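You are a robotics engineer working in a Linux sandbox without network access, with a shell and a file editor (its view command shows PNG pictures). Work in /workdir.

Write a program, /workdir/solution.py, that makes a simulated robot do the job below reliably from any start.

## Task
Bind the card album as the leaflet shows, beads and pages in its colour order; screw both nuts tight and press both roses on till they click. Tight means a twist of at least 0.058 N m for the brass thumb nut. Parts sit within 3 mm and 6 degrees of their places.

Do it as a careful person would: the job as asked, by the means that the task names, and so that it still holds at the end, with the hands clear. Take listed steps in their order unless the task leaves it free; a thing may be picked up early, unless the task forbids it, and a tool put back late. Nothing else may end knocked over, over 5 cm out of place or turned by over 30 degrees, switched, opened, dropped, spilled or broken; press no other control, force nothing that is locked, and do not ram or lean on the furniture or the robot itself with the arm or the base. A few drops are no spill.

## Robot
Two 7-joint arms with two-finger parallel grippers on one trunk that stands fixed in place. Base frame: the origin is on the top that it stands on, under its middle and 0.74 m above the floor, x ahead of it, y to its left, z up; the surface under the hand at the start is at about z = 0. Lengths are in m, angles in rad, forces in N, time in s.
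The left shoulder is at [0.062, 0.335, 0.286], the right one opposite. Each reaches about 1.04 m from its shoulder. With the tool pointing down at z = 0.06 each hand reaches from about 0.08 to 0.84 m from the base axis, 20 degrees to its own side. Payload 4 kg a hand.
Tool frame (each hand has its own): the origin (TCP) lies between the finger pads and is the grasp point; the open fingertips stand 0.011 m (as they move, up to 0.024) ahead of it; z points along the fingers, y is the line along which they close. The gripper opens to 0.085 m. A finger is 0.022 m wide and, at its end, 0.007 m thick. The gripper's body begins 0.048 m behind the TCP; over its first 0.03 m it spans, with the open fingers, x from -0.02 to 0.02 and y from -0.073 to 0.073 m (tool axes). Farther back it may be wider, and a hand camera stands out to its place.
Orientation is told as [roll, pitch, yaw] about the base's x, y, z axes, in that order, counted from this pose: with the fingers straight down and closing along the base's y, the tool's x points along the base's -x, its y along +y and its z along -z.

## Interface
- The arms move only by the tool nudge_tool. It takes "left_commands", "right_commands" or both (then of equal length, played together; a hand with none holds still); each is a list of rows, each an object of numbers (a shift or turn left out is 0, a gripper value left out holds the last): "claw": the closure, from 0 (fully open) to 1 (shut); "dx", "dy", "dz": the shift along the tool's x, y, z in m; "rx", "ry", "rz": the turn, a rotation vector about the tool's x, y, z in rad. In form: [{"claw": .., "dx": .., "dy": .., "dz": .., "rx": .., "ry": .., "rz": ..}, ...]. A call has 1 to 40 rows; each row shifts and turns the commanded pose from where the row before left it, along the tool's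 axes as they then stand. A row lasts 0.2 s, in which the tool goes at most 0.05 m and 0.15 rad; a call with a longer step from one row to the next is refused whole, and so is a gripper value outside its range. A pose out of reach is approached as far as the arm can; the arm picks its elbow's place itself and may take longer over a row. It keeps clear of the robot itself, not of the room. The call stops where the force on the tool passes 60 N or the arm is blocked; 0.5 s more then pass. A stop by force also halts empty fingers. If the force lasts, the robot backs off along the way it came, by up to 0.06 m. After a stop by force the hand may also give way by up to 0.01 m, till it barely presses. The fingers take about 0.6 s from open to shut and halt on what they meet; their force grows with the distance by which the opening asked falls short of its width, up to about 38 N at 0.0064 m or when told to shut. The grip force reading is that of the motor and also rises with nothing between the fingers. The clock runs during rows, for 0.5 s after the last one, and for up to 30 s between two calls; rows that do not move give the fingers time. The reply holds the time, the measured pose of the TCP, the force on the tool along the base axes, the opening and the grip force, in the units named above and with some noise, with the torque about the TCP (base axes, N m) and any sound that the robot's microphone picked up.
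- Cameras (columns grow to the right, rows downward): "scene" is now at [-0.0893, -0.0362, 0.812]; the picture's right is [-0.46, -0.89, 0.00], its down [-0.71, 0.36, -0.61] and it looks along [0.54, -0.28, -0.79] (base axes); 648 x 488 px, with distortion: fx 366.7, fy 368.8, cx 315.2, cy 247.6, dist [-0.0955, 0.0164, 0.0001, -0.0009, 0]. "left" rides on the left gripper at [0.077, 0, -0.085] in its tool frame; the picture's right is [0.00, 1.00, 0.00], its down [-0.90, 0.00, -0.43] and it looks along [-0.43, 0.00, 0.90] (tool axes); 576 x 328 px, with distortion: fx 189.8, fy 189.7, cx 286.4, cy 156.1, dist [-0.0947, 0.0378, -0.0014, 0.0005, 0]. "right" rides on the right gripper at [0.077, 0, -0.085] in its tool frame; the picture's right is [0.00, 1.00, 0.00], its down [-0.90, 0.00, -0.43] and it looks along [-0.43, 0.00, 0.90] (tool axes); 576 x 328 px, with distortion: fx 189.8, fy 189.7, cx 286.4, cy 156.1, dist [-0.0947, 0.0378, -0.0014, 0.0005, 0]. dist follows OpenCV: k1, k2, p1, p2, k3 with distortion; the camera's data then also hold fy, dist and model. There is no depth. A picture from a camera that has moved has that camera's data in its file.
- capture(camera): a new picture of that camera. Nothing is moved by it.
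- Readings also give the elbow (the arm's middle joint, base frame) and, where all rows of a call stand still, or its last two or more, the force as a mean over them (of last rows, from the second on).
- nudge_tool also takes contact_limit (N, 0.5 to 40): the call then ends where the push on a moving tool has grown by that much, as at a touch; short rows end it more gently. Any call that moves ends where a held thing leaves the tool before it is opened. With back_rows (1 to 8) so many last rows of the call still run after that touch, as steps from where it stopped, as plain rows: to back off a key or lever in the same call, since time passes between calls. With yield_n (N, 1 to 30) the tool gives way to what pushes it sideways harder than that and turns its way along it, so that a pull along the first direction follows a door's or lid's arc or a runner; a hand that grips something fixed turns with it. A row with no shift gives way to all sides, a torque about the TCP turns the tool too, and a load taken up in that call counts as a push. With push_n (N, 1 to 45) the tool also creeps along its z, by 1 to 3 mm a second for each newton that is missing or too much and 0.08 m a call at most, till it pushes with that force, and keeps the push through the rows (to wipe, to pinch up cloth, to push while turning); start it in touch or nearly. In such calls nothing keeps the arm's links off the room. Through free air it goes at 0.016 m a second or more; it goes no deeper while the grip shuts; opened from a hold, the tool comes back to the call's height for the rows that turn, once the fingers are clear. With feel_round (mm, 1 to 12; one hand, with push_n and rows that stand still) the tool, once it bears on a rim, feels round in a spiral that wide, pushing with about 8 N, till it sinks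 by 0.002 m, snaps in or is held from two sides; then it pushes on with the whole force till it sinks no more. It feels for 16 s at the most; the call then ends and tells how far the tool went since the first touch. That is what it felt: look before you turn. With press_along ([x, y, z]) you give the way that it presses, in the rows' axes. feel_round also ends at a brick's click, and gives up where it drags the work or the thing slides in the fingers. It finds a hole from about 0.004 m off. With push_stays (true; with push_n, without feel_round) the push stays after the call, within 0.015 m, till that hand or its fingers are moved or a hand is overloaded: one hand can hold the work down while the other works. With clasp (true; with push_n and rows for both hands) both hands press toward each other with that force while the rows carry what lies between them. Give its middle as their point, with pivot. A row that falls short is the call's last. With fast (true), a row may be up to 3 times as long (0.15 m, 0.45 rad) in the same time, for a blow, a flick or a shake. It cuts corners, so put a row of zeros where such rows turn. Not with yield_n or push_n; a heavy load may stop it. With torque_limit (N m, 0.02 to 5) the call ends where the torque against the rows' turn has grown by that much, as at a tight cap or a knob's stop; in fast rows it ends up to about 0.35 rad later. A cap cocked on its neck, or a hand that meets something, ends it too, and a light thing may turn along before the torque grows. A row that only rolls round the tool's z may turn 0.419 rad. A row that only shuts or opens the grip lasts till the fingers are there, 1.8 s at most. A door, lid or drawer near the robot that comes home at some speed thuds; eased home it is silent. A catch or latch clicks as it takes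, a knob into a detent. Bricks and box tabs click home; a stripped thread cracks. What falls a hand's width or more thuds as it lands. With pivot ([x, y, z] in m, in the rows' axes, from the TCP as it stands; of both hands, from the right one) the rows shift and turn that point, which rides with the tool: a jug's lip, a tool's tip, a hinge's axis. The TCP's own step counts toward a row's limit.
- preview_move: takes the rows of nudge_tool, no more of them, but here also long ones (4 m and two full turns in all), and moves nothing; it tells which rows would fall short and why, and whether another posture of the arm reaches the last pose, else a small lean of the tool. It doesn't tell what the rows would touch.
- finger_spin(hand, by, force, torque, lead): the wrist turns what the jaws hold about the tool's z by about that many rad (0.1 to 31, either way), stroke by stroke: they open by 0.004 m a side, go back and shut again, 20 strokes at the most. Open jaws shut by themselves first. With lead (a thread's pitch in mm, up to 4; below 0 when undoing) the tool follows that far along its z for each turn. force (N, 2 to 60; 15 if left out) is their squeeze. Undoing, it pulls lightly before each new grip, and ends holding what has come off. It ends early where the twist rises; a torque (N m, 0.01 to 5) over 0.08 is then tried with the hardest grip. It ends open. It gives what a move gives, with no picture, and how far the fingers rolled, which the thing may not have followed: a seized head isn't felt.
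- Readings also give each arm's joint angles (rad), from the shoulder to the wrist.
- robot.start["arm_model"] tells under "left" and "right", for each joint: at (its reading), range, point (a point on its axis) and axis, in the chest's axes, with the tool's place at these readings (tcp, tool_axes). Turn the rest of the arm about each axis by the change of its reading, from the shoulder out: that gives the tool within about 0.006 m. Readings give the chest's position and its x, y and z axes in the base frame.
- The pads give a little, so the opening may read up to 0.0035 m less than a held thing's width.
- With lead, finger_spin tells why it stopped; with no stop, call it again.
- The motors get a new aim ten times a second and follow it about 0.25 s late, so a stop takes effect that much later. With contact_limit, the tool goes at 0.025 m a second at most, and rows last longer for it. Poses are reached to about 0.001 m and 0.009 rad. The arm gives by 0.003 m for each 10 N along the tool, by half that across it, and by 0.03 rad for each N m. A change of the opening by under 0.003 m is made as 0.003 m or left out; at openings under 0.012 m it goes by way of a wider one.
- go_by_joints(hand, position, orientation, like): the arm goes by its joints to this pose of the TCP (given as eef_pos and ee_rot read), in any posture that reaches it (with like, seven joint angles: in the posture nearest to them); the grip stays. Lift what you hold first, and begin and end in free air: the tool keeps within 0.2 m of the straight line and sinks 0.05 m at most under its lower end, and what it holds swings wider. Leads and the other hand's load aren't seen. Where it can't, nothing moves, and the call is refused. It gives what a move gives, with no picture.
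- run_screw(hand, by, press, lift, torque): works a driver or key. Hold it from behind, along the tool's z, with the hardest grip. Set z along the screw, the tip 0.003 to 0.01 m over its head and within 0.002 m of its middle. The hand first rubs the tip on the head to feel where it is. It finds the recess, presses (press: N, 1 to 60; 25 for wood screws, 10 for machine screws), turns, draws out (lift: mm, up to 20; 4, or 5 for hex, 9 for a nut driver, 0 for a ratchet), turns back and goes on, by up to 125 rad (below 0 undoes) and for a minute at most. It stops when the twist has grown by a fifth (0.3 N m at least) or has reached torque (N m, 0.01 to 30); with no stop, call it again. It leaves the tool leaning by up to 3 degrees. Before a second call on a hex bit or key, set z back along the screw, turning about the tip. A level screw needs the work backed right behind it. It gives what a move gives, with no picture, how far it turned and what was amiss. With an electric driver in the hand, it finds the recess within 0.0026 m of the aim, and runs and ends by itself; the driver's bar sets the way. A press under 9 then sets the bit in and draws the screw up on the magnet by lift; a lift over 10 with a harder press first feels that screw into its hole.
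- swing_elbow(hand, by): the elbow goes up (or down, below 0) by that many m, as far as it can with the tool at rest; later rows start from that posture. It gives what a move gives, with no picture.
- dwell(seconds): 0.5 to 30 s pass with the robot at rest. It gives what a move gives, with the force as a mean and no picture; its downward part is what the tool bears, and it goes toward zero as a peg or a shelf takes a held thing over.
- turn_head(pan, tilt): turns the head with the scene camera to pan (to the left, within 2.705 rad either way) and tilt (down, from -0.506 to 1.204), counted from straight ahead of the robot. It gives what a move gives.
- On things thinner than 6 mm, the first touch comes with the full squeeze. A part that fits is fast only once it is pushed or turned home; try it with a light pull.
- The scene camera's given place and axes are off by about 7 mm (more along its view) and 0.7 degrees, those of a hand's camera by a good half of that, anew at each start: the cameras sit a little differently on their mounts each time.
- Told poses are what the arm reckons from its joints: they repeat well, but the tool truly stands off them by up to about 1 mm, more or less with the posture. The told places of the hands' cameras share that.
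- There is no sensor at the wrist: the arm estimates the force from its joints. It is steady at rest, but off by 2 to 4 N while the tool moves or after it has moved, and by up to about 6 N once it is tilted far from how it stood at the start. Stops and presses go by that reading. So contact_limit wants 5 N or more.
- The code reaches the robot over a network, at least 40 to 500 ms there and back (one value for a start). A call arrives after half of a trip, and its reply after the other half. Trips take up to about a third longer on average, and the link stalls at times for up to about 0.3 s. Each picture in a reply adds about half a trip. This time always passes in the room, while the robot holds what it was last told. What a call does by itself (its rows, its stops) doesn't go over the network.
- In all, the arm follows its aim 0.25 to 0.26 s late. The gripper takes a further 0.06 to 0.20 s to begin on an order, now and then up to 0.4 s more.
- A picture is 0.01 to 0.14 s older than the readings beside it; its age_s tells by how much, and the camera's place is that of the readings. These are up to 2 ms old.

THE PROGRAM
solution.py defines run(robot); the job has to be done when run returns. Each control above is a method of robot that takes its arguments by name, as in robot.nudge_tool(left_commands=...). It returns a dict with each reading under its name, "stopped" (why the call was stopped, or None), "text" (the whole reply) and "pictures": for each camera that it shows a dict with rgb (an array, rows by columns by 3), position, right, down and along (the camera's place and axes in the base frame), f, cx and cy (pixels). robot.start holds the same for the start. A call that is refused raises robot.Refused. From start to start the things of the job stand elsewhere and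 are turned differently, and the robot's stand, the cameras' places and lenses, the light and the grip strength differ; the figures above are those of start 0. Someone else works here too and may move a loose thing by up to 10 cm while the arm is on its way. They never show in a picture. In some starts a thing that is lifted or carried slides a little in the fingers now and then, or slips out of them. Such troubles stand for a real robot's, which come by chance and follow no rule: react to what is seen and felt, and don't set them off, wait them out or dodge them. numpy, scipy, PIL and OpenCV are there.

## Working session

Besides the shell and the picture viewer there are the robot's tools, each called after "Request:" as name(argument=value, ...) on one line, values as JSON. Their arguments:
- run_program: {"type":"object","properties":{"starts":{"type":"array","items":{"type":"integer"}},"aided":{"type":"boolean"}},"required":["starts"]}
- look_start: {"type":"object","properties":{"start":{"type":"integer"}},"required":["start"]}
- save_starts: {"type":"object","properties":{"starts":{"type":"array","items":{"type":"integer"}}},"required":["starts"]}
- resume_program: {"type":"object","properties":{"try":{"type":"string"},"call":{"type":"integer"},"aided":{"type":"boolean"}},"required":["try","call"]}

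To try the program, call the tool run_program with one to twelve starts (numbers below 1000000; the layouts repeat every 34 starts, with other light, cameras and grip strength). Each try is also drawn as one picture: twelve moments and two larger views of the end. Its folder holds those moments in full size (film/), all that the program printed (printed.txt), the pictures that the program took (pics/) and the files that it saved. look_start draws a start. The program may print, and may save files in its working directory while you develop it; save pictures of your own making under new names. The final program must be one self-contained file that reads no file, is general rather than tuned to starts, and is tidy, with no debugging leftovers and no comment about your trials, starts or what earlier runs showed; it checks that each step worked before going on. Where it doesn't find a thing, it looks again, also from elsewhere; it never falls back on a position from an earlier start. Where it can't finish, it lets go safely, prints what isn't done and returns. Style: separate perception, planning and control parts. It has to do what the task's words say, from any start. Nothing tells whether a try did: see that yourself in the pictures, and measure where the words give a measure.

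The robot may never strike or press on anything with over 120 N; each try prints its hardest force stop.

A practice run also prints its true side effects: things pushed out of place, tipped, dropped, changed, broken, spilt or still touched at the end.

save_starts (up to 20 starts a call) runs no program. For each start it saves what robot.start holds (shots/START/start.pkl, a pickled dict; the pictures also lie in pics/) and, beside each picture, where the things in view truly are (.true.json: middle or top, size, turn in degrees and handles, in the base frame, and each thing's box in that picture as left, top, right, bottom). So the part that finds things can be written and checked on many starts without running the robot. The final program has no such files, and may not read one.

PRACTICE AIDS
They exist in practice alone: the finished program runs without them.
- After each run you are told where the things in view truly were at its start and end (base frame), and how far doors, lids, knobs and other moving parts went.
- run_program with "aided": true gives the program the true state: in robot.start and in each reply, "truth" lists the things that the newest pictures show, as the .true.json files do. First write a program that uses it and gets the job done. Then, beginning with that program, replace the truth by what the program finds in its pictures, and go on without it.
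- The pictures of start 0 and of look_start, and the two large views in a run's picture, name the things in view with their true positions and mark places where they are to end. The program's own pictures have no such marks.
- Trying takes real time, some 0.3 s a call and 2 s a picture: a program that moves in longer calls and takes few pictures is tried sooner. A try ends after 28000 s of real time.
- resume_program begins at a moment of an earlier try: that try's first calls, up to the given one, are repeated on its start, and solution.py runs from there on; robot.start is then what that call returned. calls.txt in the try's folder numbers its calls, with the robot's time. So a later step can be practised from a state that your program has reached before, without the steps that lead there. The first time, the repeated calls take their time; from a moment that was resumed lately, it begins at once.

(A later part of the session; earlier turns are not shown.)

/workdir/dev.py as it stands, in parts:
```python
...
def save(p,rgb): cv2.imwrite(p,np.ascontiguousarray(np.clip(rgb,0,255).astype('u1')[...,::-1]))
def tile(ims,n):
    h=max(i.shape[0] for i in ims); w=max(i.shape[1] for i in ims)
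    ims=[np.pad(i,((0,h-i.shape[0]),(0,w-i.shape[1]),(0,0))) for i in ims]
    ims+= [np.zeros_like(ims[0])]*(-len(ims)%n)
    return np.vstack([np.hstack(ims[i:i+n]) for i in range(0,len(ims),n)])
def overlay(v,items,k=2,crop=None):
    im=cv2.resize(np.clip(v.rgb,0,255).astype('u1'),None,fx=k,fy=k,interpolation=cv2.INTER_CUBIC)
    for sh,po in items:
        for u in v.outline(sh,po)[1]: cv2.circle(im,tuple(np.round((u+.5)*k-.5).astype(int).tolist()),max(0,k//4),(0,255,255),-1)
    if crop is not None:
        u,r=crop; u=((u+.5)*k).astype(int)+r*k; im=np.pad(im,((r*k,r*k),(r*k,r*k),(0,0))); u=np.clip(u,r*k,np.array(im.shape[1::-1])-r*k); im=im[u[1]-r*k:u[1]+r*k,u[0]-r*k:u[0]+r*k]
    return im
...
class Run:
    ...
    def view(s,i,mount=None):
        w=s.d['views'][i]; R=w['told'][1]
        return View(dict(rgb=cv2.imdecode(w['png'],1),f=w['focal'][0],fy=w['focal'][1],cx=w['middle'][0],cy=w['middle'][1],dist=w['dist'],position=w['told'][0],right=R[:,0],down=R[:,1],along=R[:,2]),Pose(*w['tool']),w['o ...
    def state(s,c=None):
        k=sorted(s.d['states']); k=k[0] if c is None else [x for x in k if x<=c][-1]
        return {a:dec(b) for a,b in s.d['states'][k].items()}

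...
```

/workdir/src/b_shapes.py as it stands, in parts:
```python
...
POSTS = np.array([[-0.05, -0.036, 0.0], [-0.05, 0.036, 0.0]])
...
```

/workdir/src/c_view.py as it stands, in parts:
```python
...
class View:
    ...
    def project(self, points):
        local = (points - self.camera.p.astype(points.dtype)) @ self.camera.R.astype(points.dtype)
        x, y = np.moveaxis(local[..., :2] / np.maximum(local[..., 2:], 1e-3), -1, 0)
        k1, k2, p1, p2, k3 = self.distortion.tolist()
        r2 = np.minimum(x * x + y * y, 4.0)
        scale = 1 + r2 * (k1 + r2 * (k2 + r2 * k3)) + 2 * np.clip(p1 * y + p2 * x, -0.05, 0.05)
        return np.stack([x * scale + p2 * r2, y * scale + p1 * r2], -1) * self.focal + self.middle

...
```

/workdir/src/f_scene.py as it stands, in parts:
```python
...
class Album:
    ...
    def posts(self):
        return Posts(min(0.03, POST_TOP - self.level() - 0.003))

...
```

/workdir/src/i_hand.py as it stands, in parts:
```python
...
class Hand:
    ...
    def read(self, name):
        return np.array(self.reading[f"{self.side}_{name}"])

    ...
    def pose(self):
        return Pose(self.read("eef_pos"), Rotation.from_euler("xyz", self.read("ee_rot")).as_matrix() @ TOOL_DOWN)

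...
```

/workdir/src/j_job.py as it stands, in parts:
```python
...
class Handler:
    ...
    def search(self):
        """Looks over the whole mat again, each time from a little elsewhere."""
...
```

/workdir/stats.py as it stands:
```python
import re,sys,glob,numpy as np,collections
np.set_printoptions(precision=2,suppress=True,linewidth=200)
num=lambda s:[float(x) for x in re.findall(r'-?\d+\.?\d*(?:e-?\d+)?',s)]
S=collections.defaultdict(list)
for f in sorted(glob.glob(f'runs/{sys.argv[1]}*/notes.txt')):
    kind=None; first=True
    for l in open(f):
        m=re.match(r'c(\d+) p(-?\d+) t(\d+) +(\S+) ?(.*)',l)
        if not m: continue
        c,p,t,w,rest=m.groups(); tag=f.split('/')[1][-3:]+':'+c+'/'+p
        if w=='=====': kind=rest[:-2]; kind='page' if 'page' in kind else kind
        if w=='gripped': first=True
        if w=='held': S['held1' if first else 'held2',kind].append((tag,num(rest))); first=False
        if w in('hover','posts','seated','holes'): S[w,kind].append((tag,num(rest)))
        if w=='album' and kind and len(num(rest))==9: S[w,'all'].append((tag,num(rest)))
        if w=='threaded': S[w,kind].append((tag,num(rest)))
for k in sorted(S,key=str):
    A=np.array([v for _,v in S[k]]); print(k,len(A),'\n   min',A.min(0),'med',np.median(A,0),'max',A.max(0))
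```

```bash
cd /workdir && for d in runs/019_start{358,361,351,368}; do echo == $d; sed -n '/===== nut 0/,$p' $d/notes.txt | grep -vE 'stop: nudge|examined|hover|gripped|held|lined|straightened' | sed -E 's/the twist at the wrist rose to the torque asked for/TIGHT/' | grep -v 'stop: finger' | cut -c1-170; done
```

```text
== runs/019_start358
c448 p117 t843 ===== nut 0
c456 p119 t856 lost nut [ 0.4495 -0.1022  0.1302]
c456 p119 t856 search
c472 p127 t893 album True [-0.0291 -0.2532  0.    ] -0.024 0.827
c474 p128 t896 bring near nut 0.000 -10.000
c492 p132 t925 posts 0.639 [-0.06  0.35  0.05  0.35]
c495 p132 t934 nut touch -2.689
c496 p132 t998 twist 17.000 17.000 6 None thud [ 511.7 -184.8  104. ]
c500 p133 t1008 album True [ 1.12 -0.03  0.  ] -1.527 0.517
c500 p133 t1008 seated nut [ 0.1164 -0.4654 -0.1982] [ 0. -0.  0.] 0.890
c503 p133 t1050 twist 11.000 10.996 4 None thud [ 511.3 -185.1  101.3]
c506 p134 t1060 album True [-0.3082 -0.2378  0.    ] 0.132 0.519
c506 p134 t1060 seated nut [ 0.21 -0.47 -1.02] [ 0. -0. -0.] 0.880
c509 p134 t1074 twist 3.000 3.002 2 None thud [ 511.2 -185.5  102.4]
c512 p135 t1081 album True [-0.1959 -0.1588  0.    ] 0.086 0.527
c512 p135 t1081 seated nut [-0.12 -0.09 -1.04] [ 0. -0. -0.] 0.858
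c515 p135 t1095 twist 3.000 3.002 2 None thud [ 511.  -185.4  101.5]
c518 p136 t1102 album True [ 0.0567 -0.0855  0.    ] 0.012 0.516
c518 p136 t1102 seated nut [ 0.01 -0.44 -1.87] [ 0.  0. -0.] 0.879
c521 p136 t1116 twist 3.000 3.002 2 None thud [ 510.7 -185.4  102.4]
c524 p137 t1123 album True [-0.0288  0.2205  0.    ] -0.056 0.510
c524 p137 t1123 seated nut [-0.13 -0.3  -2.  ] [ 0. -0. -0.] 0.862
c527 p137 t1144 twist 3.000 1.606 3 TIGHT thud [ 511.3 -185.2  102.3]
c530 p138 t1148 album True [ 0.0191 -0.0104  0.    ] -0.001 0.496
c530 p138 t1148 seated nut [-0.15 -0.44 -2.19] [ 0. -0.  0.] 0.854
c530 p138 t1148 ===== nut 1
c530 p138 t1148 search
c544 p145 t1177 straighten [ 0.3   0.49  0.03  1.69 -0.02  0.96 -0.25] -0.003
c556 p148 t1203 posts 0.667 [-0.29  0.11 -0.33  0.11]
c558 p148 t1207 nut touch -3.785
c559 p148 t1271 twist 17.000 17.000 6 None thud [ 512.5 -112.7  103.7]
c563 p149 t1281 album True [0. 0. 0.] 0.000 0.050
c563 p149 t1281 seated nut [-0.2285  0.2618 -0.7217] [-0. -0.  0.] 0.873
c566 p149 t1324 twist 11.000 10.996 4 None thud [ 513.1 -113.   102.5]
c569 p150 t1334 album True [0. 0. 0.] 0.000 0.070
c569 p150 t1334 seated nut [-0.5809  0.668  -0.9944] [-0. -0. -0.] 0.874
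c572 p150 t1349 twist 3.000 3.002 2 None thud [ 513.  -113.2  102.8]
c575 p151 t1356 album True [0. 0. 0.] 0.000 0.046
c575 p151 t1356 seated nut [-0.77  1.01 -2.28] [-0. -0. -0.] 0.891
c578 p151 t1370 twist 3.000 3.002 2 None thud [ 513.  -113.4  102.7]
c581 p152 t1377 album True [0. 0. 0.] 0.000 0.096
c581 p152 t1377 seated nut [-1.04  0.41 -2.57] [-0. -0. -0.] 0.874
c584 p152 t1391 twist 3.000 3.002 2 None thud [ 512.8 -113.3  103.1]
c587 p153 t1399 album True [0. 0. 0.] 0.000 0.067
c587 p153 t1399 seated nut [-0.97  0.5  -2.95] [-0. -0. -0.] 0.909
c590 p153 t1418 twist 3.000 0.838 2 TIGHT thud [ 513.1 -112.8  102.8]
c593 p154 t1421 album True [0. 0. 0.] 0.000 0.052
c593 p154 t1421 seated nut [ 0.01  0.07 -2.41] [-0.  0. -0.] 0.846
c593 p154 t1421 ===== rose 0
c602 p157 t1436 posts 0.812 [0.4  0.67 0.33 0.67]
c604 p157 t1440 rose [-0.   -0.12  2.46] [-0.1  0.3  3. ]  stopped in row 3 (right hand): the force on the tool changed by as much as was asked; the commanded pose now li
c604 p157 t1440 rose [-0.   -0.12  2.46] [-0.1  0.3  3. ]  stopped in row 3 (right hand): the force on the tool changed by as much as was asked; the commanded pose now li
c605 p157 t1441 rose [-0.3  -0.12  1.16] [ 0.1 -0.9  2.7] snap stopped in row 4 (right hand): the force on the tool changed by as much as was asked; the commanded pose no
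c605 p157 t1441 rose [-0.3  -0.12  1.16] [ 0.1 -0.9  2.7] snap stopped in row 4 (right hand): the force on the tool changed by as much as was asked; the commanded pose no
c605 p157 t1441 rose [-0.3  -0.12  1.16] [ 0.1 -0.9  2.7] snap stopped in row 4 (right hand): the force on the tool changed by as much as was asked; the commanded pose no
c609 p158 t1446 album True [0. 0. 0.] 0.000 0.060
c609 p158 t1446 seated rose [-0.08  0.15 -1.06] [-0. -0. -0.] 0.860
c609 p158 t1446 ===== rose 1
c611 p159 t1452 bring near rose -90.000 20.000
c629 p163 t1485 posts 0.661 [ 0.09 -0.24  0.13 -0.24]
c631 p163 t1488 rose [-0.27 -0.06  1.62] [-2.  -1.3  0. ] snap stopped in row 3 (right hand): the force on the tool changed by as much as was asked; the commanded pose no
c631 p163 t1488 rose [-0.27 -0.06  1.62] [-2.  -1.3  0. ] snap stopped in row 3 (right hand): the force on the tool changed by as much as was asked; the commanded pose no
c631 p163 t1488 rose [-0.27 -0.06  1.62] [-2.  -1.3  0. ] snap stopped in row 3 (right hand): the force on the tool changed by as much as was asked; the commanded pose no
c631 p163 t1488 rose [-0.27 -0.06  1.62] [-2.  -1.3  0. ] snap stopped in row 3 (right hand): the force on the tool changed by as much as was asked; the commanded pose no
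c631 p163 t1488 rose [-0.27 -0.06  1.62] [-2.  -1.3  0. ] snap stopped in row 3 (right hand): the force on the tool changed by as much as was asked; the commanded pose no
c635 p164 t1493 album True [0. 0. 0.] 0.000 0.059
c635 p164 t1493 seated rose [-0.2013  0.6957 -0.2187] [-0. -0.  0.] 0.796
c635 p164 t1493 DONE
c645 p164 t1508 GAUGE 0 [ 0.    0.07  0.07  0.13  0.17 -0.04 -0.01 -0.06] [-0.8 -1.   1. ] snap
c646 p164 t1509   open -0.050
c656 p164 t1522 GAUGE 1 [-0.12  0.05  0.14  0.04 -0.15 -0.12 -0.11 -0.02] [ 0.1 -0.5  0.1] snap
c657 p164 t1523   open -0.110
c660 p165 t1526 album True [0. 0. 0.] 0.000 0.055
c661 p165 t1529 end; cpu 76.930
== runs/019_start361
c382 p93 t671 ===== nut 0
c391 p96 t698 posts 0.616 [-0.35  0.1   0.01  0.11]
c393 p96 t701 nut touch -3.432
c394 p96 t765 twist 17.000 17.000 6 None  [ 511.5 -182.7  102.9]
c398 p97 t774 album True [0.2614 0.9983 0.    ] -0.706 0.490
c398 p97 t774 seated nut [ 0.0346 -0.4037  0.251 ] [0. 0. 0.] 0.867
c401 p97 t816 twist 11.000 10.996 4 None  [ 510.9 -182.2  102.6]
c404 p98 t826 album True [0.0707 0.0375 0.    ] -0.025 0.482
c404 p98 t826 seated nut [-0.1922 -0.2594 -0.5843] [0. 0. 0.] 0.834
c407 p98 t840 twist 3.000 3.002 2 None  [ 510.7 -181.6  102.7]
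c410 p99 t847 album True [-0.1089  0.2698  0.    ] -0.054 0.481
c410 p99 t847 seated nut [-0.14 -0.16 -1.08] [0. 0. 0.] 0.844
c413 p99 t861 twist 3.000 3.002 2 None  [ 511.  -181.5  103.1]
c416 p100 t867 album True [-0.0569  0.2686  0.    ] -0.064 0.480
c416 p100 t867 seated nut [ 0.01 -0.23 -1.53] [ 0. -0. -0.] 0.826
c419 p100 t881 twist 3.000 3.002 2 None  [ 510.  -181.3  102.6]
c422 p101 t888 album True [-0.0455  0.5006  0.    ] -0.132 0.474
c422 p101 t888 seated nut [-0.28 -0.31 -2.25] [ 0. -0. -0.] 0.847
c425 p101 t907 twist 3.000 1.222 3 TIGHT  [ 511.1 -179.8  102.5]
c428 p102 t912 album True [0.916 0.227 0.   ] -0.843 0.504
c428 p102 t912 seated nut [-0.24 -0.4  -2.55] [ 0. -0. -0.] 0.835
c428 p102 t912 ===== nut 1
c430 p103 t915 bring near nut 0.000 -10.000
c448 p107 t943 posts 0.646 [-0.21  0.22 -0.19  0.22]
c450 p107 t946 nut touch -3.280
c451 p107 t1010 twist 17.000 17.000 6 None  [ 512.3 -108.7  104. ]
c455 p108 t1020 album True [0. 0. 0.] 0.000 0.056
c455 p108 t1020 seated nut [-0.28  0.5  -1.65] [-0.  0.  0.] 0.927
c458 p108 t1063 twist 11.000 10.996 4 None  [ 512.8 -105.8  101.3]
c461 p109 t1072 album True [-0.36  1.56  0.  ] -0.251 0.063
c461 p109 t1072 seated nut [ 0.1  -0.18 -1.4 ] [-0.  0.  0.] 0.862
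c464 p109 t1086 twist 3.000 3.002 2 None  [ 512.5 -105.6  102.8]
c467 p110 t1093 album True [0. 0. 0.] 0.000 0.050
c467 p110 t1093 seated nut [ 0.3132  0.3044 -0.6789] [-0. -0.  0.] 0.870
c470 p110 t1107 twist 3.000 3.002 2 None  [ 511.9 -105.7  102.6]
c473 p111 t1114 album True [-0.9844  0.6879  0.    ] -1.315 0.063
c473 p111 t1114 seated nut [ 0.13  0.08 -2.46] [-0. -0.  0.] 0.899
c476 p111 t1127 twist 3.000 3.002 2 None  [ 513.  -104.   103.1]
c479 p112 t1134 album True [0. 0. 0.] 0.000 0.091
c479 p112 t1134 seated nut [ 0.22  0.62 -1.49] [-0. -0. -0.] 0.856
c482 p112 t1154 twist 3.000 1.588 3 TIGHT  [ 513.1 -103.8  102.9]
c485 p113 t1157 album True [-1.16 -1.41  0.  ] -1.693 0.066
c485 p113 t1157 seated nut [-0.16  0.23 -1.53] [-0. -0.  0.] 0.854
c485 p113 t1157 ===== rose 0
c494 p116 t1171 posts 0.736 [-1.33  0.29 -1.03  0.29]
c497 p116 t1175 rose [-0.19 -0.07  2.62] [ 1.7 -1.   0.3]  stopped in row 4 (right hand): the force on the tool changed by as much as was asked; the commanded pose now li
c497 p116 t1175 rose [-0.19 -0.07  2.62] [ 1.7 -1.   0.3]  stopped in row 4 (right hand): the force on the tool changed by as much as was asked; the commanded pose now li
c498 p116 t1177 rose [-0.29  0.03  1.32] [ 1.6 -0.8 -0.5] snap stopped in row 4 (right hand): the force on the tool changed by as much as was asked; the commanded pose no
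c498 p116 t1177 rose [-0.29  0.03  1.32] [ 1.6 -0.8 -0.5] snap stopped in row 4 (right hand): the force on the tool changed by as much as was asked; the commanded pose no
c498 p116 t1177 rose [-0.29  0.03  1.32] [ 1.6 -0.8 -0.5] snap stopped in row 4 (right hand): the force on the tool changed by as much as was asked; the commanded pose no
c502 p117 t1181 album True [0. 0. 0.] 0.000 0.034
c502 p117 t1181 seated rose [-0.2629  0.4894 -0.1819] [-0. -0. -0.] 0.857
c502 p117 t1181 ===== rose 1
c504 p118 t1186 bring near rose -90.000 20.000
c522 p122 t1215 posts 0.650 [ 0.31 -0.6   0.39 -0.6 ]
c524 p122 t1218 rose [ 0.53 -0.    5.66] [-1.8 -1.6 -0.6]  stopped in row 4 (right hand): the force on the tool changed by as much as was asked; the commanded pose now li
c529 p123 t1226 album True [0. 0. 0.] 0.000 0.058
c529 p123 t1226 seated rose [ 0.0993  0.6092 -0.4113] [-0. -0.  0.] 0.804
c529 p123 t1226 DONE
c539 p123 t1239 GAUGE 0 [ 0.04  0.03  0.07  0.03  0.04 -0.07 -0.07 -0.02] [-0.5 -1.2  0.1] snap
c540 p123 t1240   open -0.020
c550 p123 t1252 GAUGE 1 [ 0.07  0.17  0.11  0.12  0.13  0.17  0.05 -0.06] [ 0.1 -2.4  1.1] snap
c551 p123 t1253   open -0.190
c554 p124 t1256 album True [ 0.8162 -0.4412  0.    ] -1.351 0.036
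c555 p124 t1258 end; cpu 37.561
== runs/019_start351
c396 p97 t661 ===== nut 0
c405 p100 t674 posts 0.582 [ 0.34  0.04 -0.16  0.04]
c408 p100 t678 nut touch -4.179
c409 p100 t742 twist 17.000 17.000 6 None  [ 508.7 -111.9  103.6]
c413 p101 t752 album True [-0.5818 -0.5946  0.    ] 0.020 0.504
c413 p101 t752 seated nut [-0.8017 -0.2234  0.0683] [ 0. -0.  0.] 0.819
c416 p101 t805 twist 11.000 10.996 5 None  [ 508.4 -113.   101.9]
c419 p102 t809 album True [-0.5556  0.2929  0.    ] -0.649 0.456
c419 p102 t809 seated nut [ 0.0798 -0.2088 -0.7485] [ 0. -0.  0.] 0.811
c422 p102 t823 twist 3.000 3.002 2 None  [ 508.5 -112.5  103.5]
c425 p103 t829 album True [-0.0411 -0.2151  0.    ] -0.039 0.502
c425 p103 t829 seated nut [ 0.6667 -0.7924 -0.3143] [ 0. -0.  0.] 0.748
c428 p103 t842 twist 3.000 3.002 2 None  [ 509.6 -112.7  102.8]
c431 p104 t849 album True [0.8032 0.1862 0.    ] -0.684 0.494
c431 p104 t849 seated nut [-0.1  -0.08 -1.3 ] [ 0. -0.  0.] 0.795
c434 p104 t863 twist 3.000 3.002 2 None  [ 511.2 -112.   102.3]
c437 p105 t870 album True [0.8773 0.5953 0.    ] -0.488 0.473
c437 p105 t870 seated nut [-0.07 -0.07 -1.58] [ 0. -0.  0.] 0.763
c440 p105 t891 twist 3.000 1.204 3 TIGHT  [ 512.  -111.4  103.5]
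c443 p106 t895 album True [-18.    -6.58   0.  ] -17.565 0.500
c445 p107 t898 album True [ 0.1732 -0.3973  0.    ] -0.152 0.449
c445 p107 t898 seated nut [-0.24 -0.19 -1.65] [ 0. -0. -0.] 0.802
c445 p107 t898 ===== nut 1
c445 p107 t898 search
c459 p114 t927 straighten [ 0.32  0.49  0.19  1.69 -0.11  0.97 -0.07] -0.088
c473 p118 t952 posts 0.600 [-0.08 -0.21 -0.17 -0.21]
c475 p118 t955 nut touch -3.663
c476 p118 t1018 twist 17.000 16.755 6 None  [ 578.7 -139.8  103.1]
c480 p119 t1028 album True [1.51 2.1  0.  ] -0.613 0.042
c480 p119 t1028 seated nut [-1.03  0.67 -3.31] [-0. -0. -0.] 0.925
c483 p119 t1082 twist 11.000 10.996 5 None  [ 578.6 -138.   102.5]
c486 p120 t1086 album True [1.68 0.73 0.  ] 0.462 0.070
c486 p120 t1086 seated nut [-0.93  0.13 -3.61] [-0. -0.  0.] 0.932
c489 p120 t1100 twist 3.000 3.002 2 None  [ 579.7 -139.2  103.4]
c492 p121 t1107 album True [0. 0. 0.] 0.000 0.064
c492 p121 t1107 seated nut [-1.11  0.49 -2.44] [-0. -0. -0.] 0.902
c495 p121 t1121 twist 3.000 3.002 2 None  [ 580.3 -138.1  102.4]
c498 p122 t1127 album True [0. 0. 0.] 0.000 0.067
c498 p122 t1127 seated nut [-0.96 -0.26 -1.83] [-0. -0. -0.] 0.906
c501 p122 t1141 twist 3.000 3.002 2 None  [ 580.9 -138.1  103.2]
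c504 p123 t1147 album True [0.8962 0.3462 0.    ] -0.599 0.055
c504 p123 t1147 seated nut [-1.15  0.25 -3.29] [-0. -0. -0.] 0.908
c507 p123 t1167 twist 3.000 1.204 3 TIGHT  [ 581.  -138.2  103.4]
c510 p124 t1172 album True [0. 0. 0.] 0.000 0.073
c510 p124 t1172 seated nut [-0.45 -0.65 -1.32] [ 0. -0. -0.] 0.897
c510 p124 t1172 ===== rose 0
c519 p127 t1185 posts 0.649 [-0.57  0.21 -0.44  0.21]
c521 p127 t1188 rose [0.19 0.1  1.01] [ 0.9  1.8 -3.2] snap stopped in row 3 (right hand): the force on the tool changed by as much as was asked; the commanded pose now l
c521 p127 t1188 rose [0.19 0.1  1.01] [ 0.9  1.8 -3.2] snap stopped in row 3 (right hand): the force on the tool changed by as much as was asked; the commanded pose now l
c521 p127 t1188 rose [0.19 0.1  1.01] [ 0.9  1.8 -3.2] snap stopped in row 3 (right hand): the force on the tool changed by as much as was asked; the commanded pose now l
c521 p127 t1188 rose [0.19 0.1  1.01] [ 0.9  1.8 -3.2] snap stopped in row 3 (right hand): the force on the tool changed by as much as was asked; the commanded pose now l
c521 p127 t1188 rose [0.19 0.1  1.01] [ 0.9  1.8 -3.2] snap stopped in row 3 (right hand): the force on the tool changed by as much as was asked; the commanded pose now l
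c525 p128 t1193 album True [0. 0. 0.] 0.000 0.056
c525 p128 t1193 seated rose [-0.3508  0.7894 -0.0437] [-0. -0.  0.] 0.909
c525 p128 t1193 ===== rose 1
c527 p129 t1196 bring near rose -90.000 20.000
c545 p133 t1224 posts 0.802 [ 0.49 -0.06  0.37 -0.06]
c548 p133 t1229 rose [-0.1457 -0.0263  0.6587] [ 0.4  2.4 -2.5] snap stopped in row 3 (right hand): the force on the tool changed by as much as was asked; the commanded p
c548 p133 t1229 rose [-0.1457 -0.0263  0.6587] [ 0.4  2.4 -2.5] snap stopped in row 3 (right hand): the force on the tool changed by as much as was asked; the commanded p
c548 p133 t1229 rose [-0.1457 -0.0263  0.6587] [ 0.4  2.4 -2.5] snap stopped in row 3 (right hand): the force on the tool changed by as much as was asked; the commanded p
c548 p133 t1229 rose [-0.1457 -0.0263  0.6587] [ 0.4  2.4 -2.5] snap stopped in row 3 (right hand): the force on the tool changed by as much as was asked; the commanded p
c548 p133 t1229 rose [-0.1457 -0.0263  0.6587] [ 0.4  2.4 -2.5] snap stopped in row 3 (right hand): the force on the tool changed by as much as was asked; the commanded p
c552 p134 t1233 album True [0. 0. 0.] 0.000 0.056
c552 p134 t1233 seated rose [-0.2802  0.6429 -0.4787] [-0. -0.  0.] 0.787
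c552 p134 t1233 DONE
c562 p134 t1246 GAUGE 0 [-0.07 -0.01  0.01  0.02 -0.03 -0.12 -0.07 -0.03] [-0.9  2.5 -1.4] snap
c563 p134 t1247   open -0.040
c573 p134 t1258 GAUGE 1 [0.1  0.19 0.18 0.13 0.19 0.09 0.09 0.16] [ 0.7  1.1 -0.9] snap
c574 p134 t1260   open 0.090
c577 p135 t1263 album True [0. 0. 0.] 0.000 0.060
c578 p135 t1264 end; cpu 48.882
== runs/019_start368
c357 p91 t587 ===== nut 0
c366 p94 t599 posts 0.543 [-0.27 -0.16 -0.79 -0.16]
c369 p94 t607 nut touch -0.828
c372 p95 t610 posts 0.651 [ 0.35 -0.04  0.46 -0.04]
c375 p95 t617 nut touch -3.225
c376 p95 t681 twist 17.000 17.000 6 None  [ 489.1 -104.7  103.7]
c380 p96 t691 album True [-0.8639 -0.1359  0.    ] -2.008 0.500
c380 p96 t691 seated nut [ 0.1379 -0.3438  0.5542] [ 0. -0. -0.] 0.858
c383 p96 t733 twist 11.000 10.996 4 None  [ 488.5 -104.5  102.3]
c386 p97 t743 album True [-0.4342  0.2239  0.    ] 0.172 0.480
c386 p97 t743 seated nut [-0.0562 -0.1428 -0.2506] [ 0. -0.  0.] 0.833
c389 p97 t756 twist 3.000 3.002 2 None  [ 489.  -103.5  103. ]
c392 p98 t762 album True [ 0.6592 -0.2574  0.    ] -0.249 0.494
c392 p98 t762 seated nut [-0.05 -0.31 -1.16] [ 0. -0.  0.] 0.814
c395 p98 t777 twist 3.000 3.002 2 None  [ 489.7 -103.3  102.7]
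c398 p99 t784 album True [0.5119 0.0373 0.    ] -0.160 0.497
c398 p99 t784 seated nut [ 0.04 -0.26 -1.08] [ 0. -0. -0.] 0.825
c401 p99 t798 twist 3.000 3.002 2 None  [ 489.9 -103.7  102.9]
c404 p100 t806 album True [ 0.1316 -0.3039  0.    ] -0.086 0.485
c404 p100 t806 seated nut [-0.06 -0.26 -1.24] [ 0. -0.  0.] 0.834
c407 p100 t825 twist 3.000 1.606 3 TIGHT  [ 490.8 -105.   102.2]
c410 p101 t828 album True [ 0.25 -1.52  0.  ] -1.775 0.461
c410 p101 t828 seated nut [ 0.72 -0.71 -1.28] [0. 0. 0.] 0.779
c410 p101 t828 ===== nut 1
c419 p104 t840 posts 0.728 [ 0.26 -0.16  0.26 -0.16]
c421 p104 t843 nut touch -3.165
c422 p104 t907 twist 17.000 17.000 6 None  [562.2 -93.6 103.7]
c426 p105 t917 album True [0. 0. 0.] 0.000 0.066
c426 p105 t917 seated nut [ 0.18  0.57 -2.5 ] [-0.  0. -0.] 0.926
c429 p105 t959 twist 11.000 10.996 4 None  [561.5 -93.1 102.4]
c432 p106 t968 album True [0. 0. 0.] 0.000 0.053
c432 p106 t968 seated nut [-0.2   0.68 -1.04] [0. 0. 0.] 0.835
c435 p106 t982 twist 3.000 3.002 2 None  [563.  -93.1 103.4]
c438 p107 t988 album True [-1.1   0.14  0.  ] -2.035 0.060
c438 p107 t988 seated nut [-0.15 -0.27 -1.88] [-0. -0.  0.] 0.889
c441 p107 t1002 twist 3.000 3.002 2 None  [563.4 -92.4 102.7]
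c444 p108 t1009 album True [0. 0. 0.] 0.000 0.052
c444 p108 t1009 seated nut [-0.36  0.22 -2.81] [-0. -0. -0.] 0.908
c447 p108 t1022 twist 3.000 3.002 2 None  [563.4 -92.7 103.7]
c450 p109 t1028 album True [0. 0. 0.] 0.000 0.048
c450 p109 t1028 seated nut [ 0.17 -0.04 -2.33] [-0. -0. -0.] 0.881
c453 p109 t1047 twist 3.000 1.606 3 TIGHT  [563.9 -92.8 103.2]
c456 p110 t1050 album True [0. 0. 0.] 0.000 0.045
c456 p110 t1050 seated nut [ 0.25  0.01 -1.44] [-0. -0.  0.] 0.867
c456 p110 t1050 ===== rose 0
c465 p113 t1064 posts 0.837 [0.11 0.47 0.1  0.47]
c467 p113 t1067 rose [0.33 0.07 5.79] [ 1.1 -0.3  1.5]  stopped in row 3 (right hand): the force on the tool changed by as much as was asked; the commanded pose now lies 
c472 p114 t1074 album True [0. 0. 0.] 0.000 0.051
c472 p114 t1074 seated rose [ 0.25  1.29 -0.22] [-0. -0.  0.] 0.882
c472 p114 t1074 ===== rose 1
c481 p117 t1087 posts 0.891 [0.87 0.06 0.62 0.06]
c483 p117 t1090 rose [0.24 0.34 4.81] [ 0.  -0.1  1.6]  stopped in row 3 (right hand): the force on the tool changed by as much as was asked; the commanded pose now lies 
c488 p118 t1100 album True [0. 0. 0.] 0.000 0.051
c488 p118 t1100 seated rose [0.0816 0.7483 0.5667] [-0. -0. -0.] 0.838
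c488 p118 t1100 DONE
c498 p118 t1112 GAUGE 0 [-0.04 -0.01 -0.04 -0.06 -0.02 -0.05 -0.04 -0.01] [1.1 0.  3.3] snap
c499 p118 t1113   open -0.010
c509 p118 t1124 GAUGE 1 [-0.01  0.03  0.04  0.04 -0.02 -0.03 -0.05  0.  ] [ 0.5 -0.4  2. ] snap
c510 p118 t1125   open -0.050
c513 p119 t1129 album True [0. 0. 0.] 0.000 0.072
c514 p119 t1130 end; cpu 33.681
```

```bash
cd /workdir && python stats.py 019 | grep -A1 -E "^\('(posts|seated|album|held1|holes)" ; cat > t9.py <<'E'
from dev import *
r=Run('019_start362'); st=r.state(313); al=st['scene'].album; ims=[]
for p in (84,89,93,97):
    v=r.view(p)
    for po in POSTS:
        u=v.project(al.pose(po+Z*.07)[None])[0]
        ims+= [overlay(v,[],5,(u,28)),overlay(v,[(al.posts(),al.pose)],5,(u,28))]
save('o.png',tile(ims,4))
E
python t9.py
```

```text
('held1', 'front cover') 11 
   min [ -0.47  -0.1   -0.16  -8.51 -85.73  -6.07   0.8 ] med [-0.18  0.44  0.84  7.1   4.22 -0.5   0.85] max [ 0.47  1.47  3.69 10.03  7.57  4.42  0.89]
('held1', 'nut') 22 
   min [-0.36 -0.2  -0.3  -0.    0.    0.    0.33] med [0.43 0.35 0.37 0.   0.   0.   0.68] max [ 0.97  1.06  1.03 -0.    0.    0.    0.77]
('held1', 'page') 47 
   min [ -1.49  -0.94  -0.16 -14.37 -79.16 -16.65   0.8 ] med [-0.15  0.27  0.75  0.22 -0.24 -2.15  0.89] max [ 1.6   1.25  3.09 26.19  8.74 17.09  0.92]
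('held1', 'pink bead') 70 
   min [-0.94 -0.12 -0.88  0.   -0.   -0.    0.45] med [0.06 0.37 0.4  0.   0.   0.   0.64] max [ 0.66  1.04  1.09  0.   -0.   -0.    0.76]
('held1', 'rose') 22 
   min [-0.69 -0.24 -0.6  -0.   -0.    0.    0.55] med [-0.36  0.1  -0.23  0.    0.    0.    0.69] max [ 0.66  0.64  0.58 -0.   -0.    0.    0.77]
('held1', 'white bead') 52 
   min [-0.43 -0.46 -0.21 -0.    0.   -0.    0.39] med [0.08 0.29 0.47 0.   0.   0.   0.57] max [ 0.9   1.29  1.03 -0.    0.   -0.    0.79]
--
('holes', 'front cover') 22 
   min [-13.07 -13.09] med [-9.07 -9.04] max [-5.52 -5.86]
('holes', 'page') 94 
   min [-15.84 -15.84] med [-11.02 -10.88] max [-5.28 -5.09]
--
('posts', 'front cover') 11 
   min [ 0.41 -0.55 -0.17 -0.3  -0.17] med [0.64 0.06 0.03 0.05 0.03] max [0.73 0.28 0.47 0.84 0.47]
('posts', 'nut') 24 
   min [ 0.54 -1.3  -0.42 -1.57 -0.42] med [ 0.64 -0.07 -0.09 -0.15 -0.09] max [0.73 0.37 0.6  0.46 0.6 ]
('posts', 'page') 47 
   min [ 0.52 -0.47 -0.51 -0.81 -0.51] med [ 0.76 -0.02  0.   -0.04  0.  ] max [0.84 0.39 0.36 0.46 0.36]
('posts', 'pink bead') 71 
   min [ 0.46 -0.92 -0.55 -0.93 -0.55] med [ 0.65 -0.26  0.02 -0.26  0.02] max [0.81 0.35 0.54 0.58 0.54]
('posts', 'rose') 22 
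   min [ 0.6  -1.33 -0.6  -1.03 -0.6 ] med [ 0.8  -0.06  0.14 -0.01  0.14] max [0.89 0.87 1.25 0.62 1.25]
('posts', 'white bead') 56 
   min [ 0.3  -0.79 -0.56 -0.73 -0.56] med [ 0.63 -0.11  0.   -0.21  0.  ] max [0.81 0.5  0.53 0.63 0.53]
('seated', 'front cover') 11 
   min [ -0.18  -1.17  -0.54  -5.6   -8.17 -12.75   0.78] med [ 0.15  0.03 -0.18 -3.65 -6.02  0.07  0.81] max [ 0.48  0.81  0.16  0.81 -2.41  9.8   0.84]
('seated', 'nut') 134 
   min [-1.3  -0.89 -4.24 -0.   -0.    0.    0.74] med [-0.12 -0.06 -1.52  0.    0.    0.    0.87] max [ 0.94  1.21  1.58 -0.   -0.    0.    0.95]
('seated', 'page') 47 
   min [-0.74 -1.   -0.4  -5.82 -7.99 -7.09  0.85] med [-0.18 -0.02  0.27 -1.71 -2.1  -0.4   0.89] max [0.77 0.87 0.64 6.69 3.97 5.97 0.92]
('seated', 'pink bead') 70 
   min [-0.75 -0.8  -2.1   0.    0.    0.    0.67] med [-0.18 -0.19 -0.29  0.    0.    0.    0.76] max [0.96 0.74 1.2  0.   0.   0.   0.86]
('seated', 'rose') 22 
   min [-0.71 -0.15 -1.24 -0.   -0.    0.    0.75] med [-0.28  0.52 -0.29  0.    0.    0.    0.85] max [ 0.25  1.32  0.71 -0.   -0.    0.    0.91]
('seated', 'white bead') 47 
   min [-0.69 -0.72 -1.42  0.    0.    0.    0.68] med [-0.07 -0.16 -0.31  0.    0.    0.    0.76] max [0.41 0.41 0.8  0.   0.   0.   0.87]
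```

View /workdir/o.png

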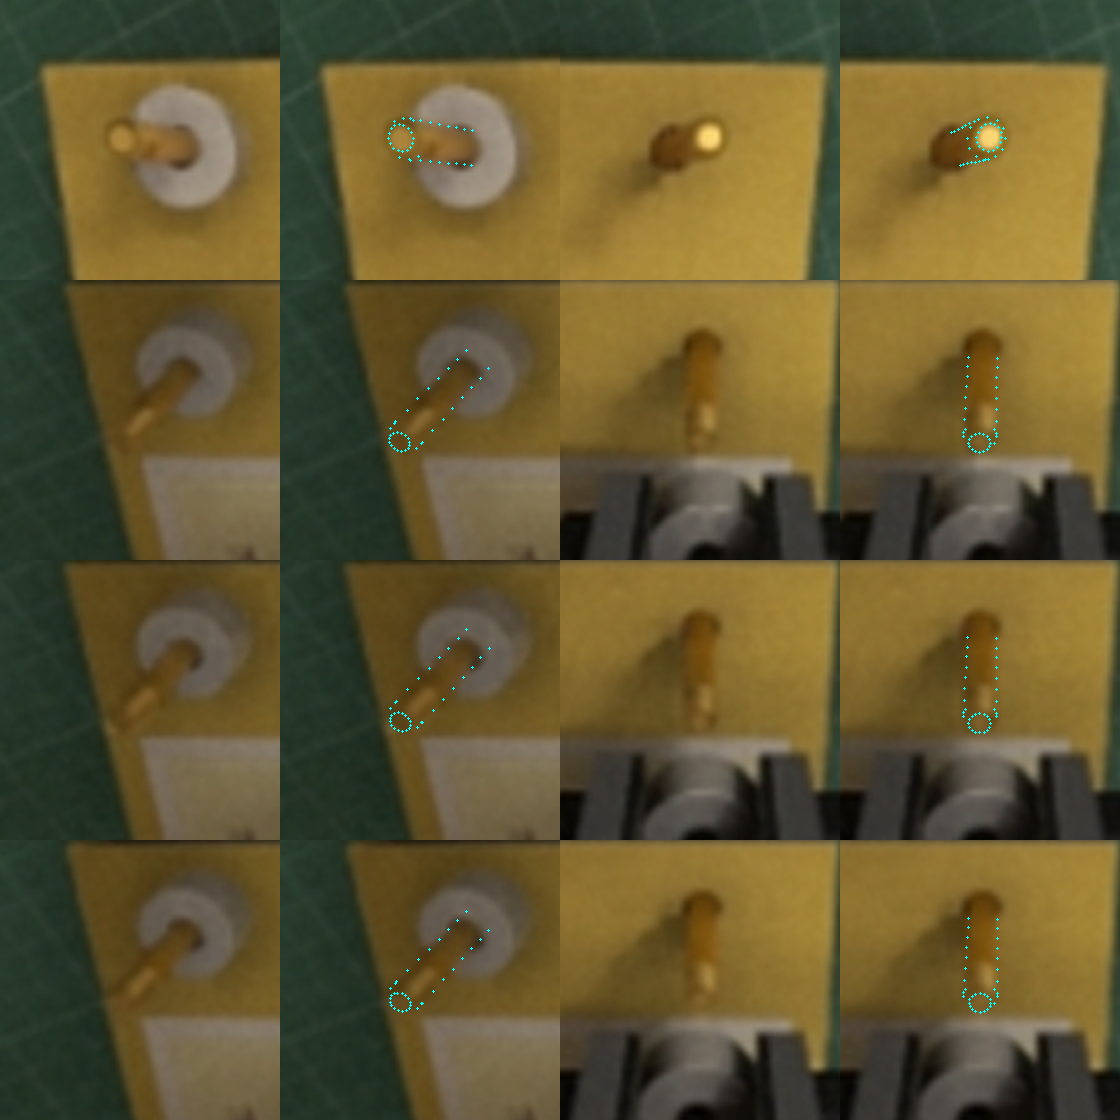

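```bash
cd /workdir && cat > t10.py <<'E'
from dev import *
import re
for d in sorted(glob.glob('runs/019_*')):
    r=Run(d.split('/')[1]); tq=re.search(r'TORQUE (\S+)',open(d+'/notes.txt').read()).group(1); print('==',d,tq)
    L=r.log; tot=0
    for i,(c,name,a,rep) in enumerate(L):
        if name=='finger_spin':
            if a['by']==17: tot=0
            tot+=rep['fingers rolled']
            if rep['stopped']:
                def tr(rng):
                    for j in rng:
                        if L[j][1]=='capture':
                            T=L[j][3].get('truth'); return T
                def ex(T): return [(t['name'][:5] if 'name' in t else t, t.get('turn')) for t in T if 'nut' in str(t) or 'back' in str(t)]
                if d.endswith('342') and tot: print(rep['text'][-420:]); print(tr(range(i,0,-1))[0])
                print(c,'tot %.2f'%tot,rep['fingers rolled'],rep['strokes'],'dt %.1f'%(rep['t']-L[i-1][3]['t']),rep['right_wrist_torque'])
    for l in open(d+'/notes.txt'):
        if 'GAUGE 1' in l: print(l.strip())
E
python t10.py
```

```text
== runs/019_start342 0.080
e: [-0.09, -0.11, -0.11]
right_gripper_width: 0.0369
right_gripper_force: 0.2
right_joint angles: [-0.117, 0.857, -0.693, 1.442, 0.588, 1.054, -1.944]
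right_elbow: [0.3729, -0.374, 0.5641]
chest position: [0.0002, -0.0001, 0.2857]
chest axes: [[1.0, 0.0, 0.0], [0.0, 1.0, 0.0], [0.0, 0.0, 1.0]]
head pan, tilt: [-0.393, 0.979]
fingers rolled: 0.838
strokes: 2
stopped: the twist at the wrist rose to the torque asked for
{'name': 'album back cover', 'centre': [0.534, -0.151, 0.044], 'size': [0.125, 0.12, 0.077], 'yaw': 103.0, 'tilt': 0, 'foot_top_z': [0.006, 0.083]}
455 tot 38.33 0.838 2 dt 14.9 [-0.09, -0.11, -0.11]
que: [-0.05, -0.13, -0.04]
right_gripper_width: 0.0377
right_gripper_force: 0.1
right_joint angles: [-0.143, 0.709, -0.637, 1.717, 0.52, 0.892, -2.466]
right_elbow: [0.327, -0.3752, 0.608]
chest position: [0.0002, -0.0001, 0.2857]
chest axes: [[1.0, 0.0, 0.0], [0.0, 1.0, 0.0], [0.0, 0.0, 1.0]]
head pan, tilt: [-0.393, 0.979]
fingers rolled: 0.314
strokes: 2
stopped: the twist at the wrist rose to the torque asked for
{'name': 'album back cover', 'centre': [0.534, -0.152, 0.044], 'size': [0.125, 0.12, 0.077], 'yaw': 102.0, 'tilt': 0, 'foot_top_z': [0.006, 0.083]}
525 tot 37.98 0.314 2 dt 12.9 [-0.05, -0.13, -0.04]
c593 p127 t1269 GAUGE 1 [ 0.04  0.09  0.09  0.06 -0.02  0.    0.01  0.07] [-0.1 -0.3  2.3] snap
== runs/019_start345 0.080
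407 tot 38.61 1.606 3 dt 16.0 [-0.07, -0.21, 0.1]
459 tot 38.22 1.222 3 dt 14.9 [0.13, -0.27, 0.16]
c527 p121 t1085 GAUGE 1 [ 0.   -0.01  0.01  0.01 -0.01  0.03  0.05  0.1 ] [-0.4  1.2 -0.5] snap
== runs/019_start351 0.100
440 tot 38.21 1.204 3 dt 16.7 [-0.33, 0.23, -0.12]
507 tot 37.96 1.204 3 dt 15.0 [-0.25, 0.21, -0.1]
c573 p134 t1258 GAUGE 1 [0.1  0.19 0.18 0.13 0.19 0.09 0.09 0.16] [ 0.7  1.1 -0.9] snap
== runs/019_start353 0.080
433 tot 38.22 1.222 3 dt 14.9 [-0.08, -0.2, -0.11]
479 tot 37.84 0.838 2 dt 15.0 [0.2, 0.14, 0.07]
c545 p128 t1098 GAUGE 1 [-0.15 -0.07 -0.08 -0.01 -0.08 -0.09 -0.05  0.  ] [-0.6  1.  -0.1] snap
== runs/019_start358 0.080
527 tot 38.61 1.606 3 dt 16.1 [0.23, -0.05, -0.05]
590 tot 37.84 0.838 2 dt 14.8 [0.09, -0.24, -0.23]
c656 p164 t1522 GAUGE 1 [-0.12  0.05  0.14  0.04 -0.15 -0.12 -0.11 -0.02] [ 0.1 -0.5  0.1] snap
== runs/019_start359 0.080
441 tot 38.22 1.222 3 dt 15.4 [0.32, -0.59, -0.05]
489 tot 38.22 1.222 3 dt 14.5 [0.23, -0.21, -0.06]
c556 p124 t1344 GAUGE 1 [0.02 0.05 0.12 0.11 0.14 0.16 0.16 0.15] [-0.7 -1.4 -0.1] snap
== runs/019_start361 0.130
425 tot 38.22 1.222 3 dt 15.4 [-0.24, 0.19, -0.01]
482 tot 38.59 1.588 3 dt 15.7 [-0.24, -0.13, 0.1]
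c550 p123 t1252 GAUGE 1 [ 0.07  0.17  0.11  0.12  0.13  0.17  0.05 -0.06] [ 0.1 -2.4  1.1] snap
== runs/019_start362 0.100
== runs/019_start366 0.100
447 tot 38.22 1.222 3 dt 14.5 [-0.22, -0.01, 0.1]
493 tot 38.22 1.222 3 dt 14.6 [0.03, 0.11, 0.04]
c549 p125 t1222 GAUGE 1 [ 0.16  0.21  0.2   0.18  0.22  0.21  0.09 -0.09] [-0.2  0.4 -2. ] snap
== runs/019_start367 0.080
424 tot 37.84 0.838 2 dt 14.6 [0.03, 0.02, 0.03]
481 tot 38.22 1.222 3 dt 14.7 [0.24, -0.07, 0.02]
c537 p128 t1079 GAUGE 1 [ 0.    0.05 -0.04  0.04 -0.01 -0.03  0.11  0.17] [-1.2 -0.3  1.6] snap
== runs/019_start368 0.080
407 tot 38.61 1.606 3 dt 15.4 [0.11, 0.0, -0.08]
453 tot 38.61 1.606 3 dt 15.4 [0.15, 0.22, -0.14]
c509 p118 t1124 GAUGE 1 [-0.01  0.03  0.04  0.04 -0.02 -0.03 -0.05  0.  ] [ 0.5 -0.4  2. ] snap
== runs/019_start369 0.080
414 tot 37.84 0.838 2 dt 14.8 [0.01, 0.04, -0.11]
460 tot 38.15 1.222 3 dt 15.5 [-0.03, 0.17, -0.04]
c528 p122 t1128 GAUGE 1 [0.03 0.06 0.06 0.12 0.08 0.02 0.1  0.13] [-0.3 -0.7  3. ] snap
```

```bash
cd /workdir && cat > t10.py <<'E'
from dev import *
import re
for d in sorted(glob.glob('runs/019_*')):
    r=Run(d.split('/')[1]); tq=re.search(r'TORQUE (\S+)',open(d+'/notes.txt').read()).group(1); print('==',d,tq)
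    L=r.log; tot=0; last=None; line=''
    for i,(c,name,a,rep) in enumerate(L):
        if name=='finger_spin':
            if a['by']==17: tot=0; print(line); line=''; last=None
            tot+=rep['fingers rolled']; pend=True; line+=' |%.1f%s'%(tot,'T' if rep['stopped'] else ''); spot=np.array(rep['right_eef_pos'][:2])
        elif name=='nudge_tool' and tot and c>len(L)-16 and a.get('right_commands')==1: pend=True
        if name=='capture' and tot and pend:
            T=rep.get('truth') or []; nuts=[t for t in T if 'nut' in t['name'] and np.linalg.norm(np.array(t['centre'][:2])-spot)<.02]; al=[t for t in T if 'back' in t['name']]
            pend=False
            if al: line+=' a%d'%al[0]['yaw']
            if nuts and al: line+=' n%d z%d'%((nuts[0]['yaw']-al[0]['yaw'])%360,nuts[0]['centre'][2]*1e3)
    print(line)
E
python t10.py; grep -c . runs/019_start342/calls.txt; ls runs/019_start342 runs/019_start342/film; tail -5 runs/019_start342/printed.txt
```

```text
== runs/019_start342 0.080

 |14.5 a107 |25.5 a105 |28.5 a104 |31.5 a104 |34.5 a103 |37.5 a103 |38.3T a103
 |14.7 a103 |25.7 a103 |28.7 a103 |31.7 a103 |34.7 a103 |37.7 a102 |38.0T a102 a102
== runs/019_start345 0.080

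 |17.0 a0 n137 z83 |28.0 a-1 n228 z82 |31.0 a-1 n56 z82 |34.0 a-1 n244 z81 |37.0 a-1 n72 z81 |38.6T a-3 n336 z81
 |17.0 a-3 |28.0 a-3 |31.0 a-3 |34.0 a-3 |37.0 a-3 |38.2T a-3 a-9
== runs/019_start351 0.100

 |17.0 a-96 |28.0 a-95 |31.0 a-96 |34.0 a-96 |37.0 a-97 |38.2T a-114
 |16.8 a-115 |27.8 a-115 |30.8 a-115 |33.8 a-114 |36.8 a-115 |38.0T a-115 a-116
== runs/019_start353 0.080

 |17.0 a0 |28.0 a0 |31.0 a0 |34.0 a0 |37.0 a-1 |38.2T a-1
 |17.0 a-1 |28.0 a-1 |31.0 a-1 |34.0 a-1 |37.0 a-1 |37.8T a-1 a-1
== runs/019_start358 0.080

 |17.0 a-1 |28.0 a-1 |31.0 a-1 |34.0 a-1 |37.0 a-1 |38.6T a-1
 |17.0 a-1 |28.0 a-2 |31.0 a-1 |34.0 a-1 |37.0 a-1 |37.8T a-2 a-1
== runs/019_start359 0.080

 |17.0 a1 n210 z83 |28.0 a0 n301 z82 |31.0 a0 n129 z82 |34.0 a-1 n317 z81 |37.0 a-1 n145 z81 |38.2T a-1 n60 z81
 |17.0 a-1 n315 z83 |28.0 a-1 n44 z82 |31.0 a0 n231 z82 |34.0 a-1 n61 z81 |37.0 a-1 n249 z81 |38.2T a-2 n170 z81 a-2 n170 z81
== runs/019_start361 0.130

 |17.0 a-1 n204 z83 |28.0 a-1 n295 z82 |31.0 a-1 n123 z82 |34.0 a-1 n311 z81 |37.0 a-1 n139 z81 |38.2T a-2 n39 z81
 |17.0 a-1 |28.0 a-2 |31.0 a-3 |34.0 a-3 |37.0 a-4 |38.6T a-6 a-7
== runs/019_start362 0.100

== runs/019_start366 0.100

 |17.0 a1 |28.0 a1 |31.0 a0 |34.0 a0 |37.0 a0 |38.2T a-1
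 |17.0 a-1 |28.0 a-2 |31.0 a-2 |34.0 a-2 |37.0 a-3 |38.2T a-3 a-14
== runs/019_start367 0.080

 |17.0 a0 |28.0 a0 |31.0 a0 |34.0 a0 |37.0 a-1 |37.8T a-1
 |17.0 a-1 |28.0 a-1 |31.0 a-1 |34.0 a-1 |37.0 a-1 |38.2T a-2 a-2
== runs/019_start368 0.080

 |17.0 a-78 |28.0 a-78 |31.0 a-78 |34.0 a-78 |37.0 a-78 |38.6T a-80
 |17.0 a-80 |28.0 a-82 |31.0 a-82 |34.0 a-82 |37.0 a-82 |38.6T a-82 a-82
== runs/019_start369 0.080

 |17.0 a-92 |28.0 a-92 |31.0 a-92 |34.0 a-92 |37.0 a-92 |37.8T a-93
 |16.9 a-92 |27.9 a-92 |30.9 a-92 |33.9 a-93 |36.9 a-92 |38.2T a-93 a-94
598
runs/019_start342:
calls.txt
dev.pkl
film
film.png
notes.txt
pics
printed.txt
solution.py

runs/019_start342/film:
00_0s.png
01_54s.png
02_87s.png
03_127s.png
04_185s.png
05_260s.png
06_362s.png
07_505s.png
08_760s.png
09_899s.png
10_1097s.png
11_1274s.png
```

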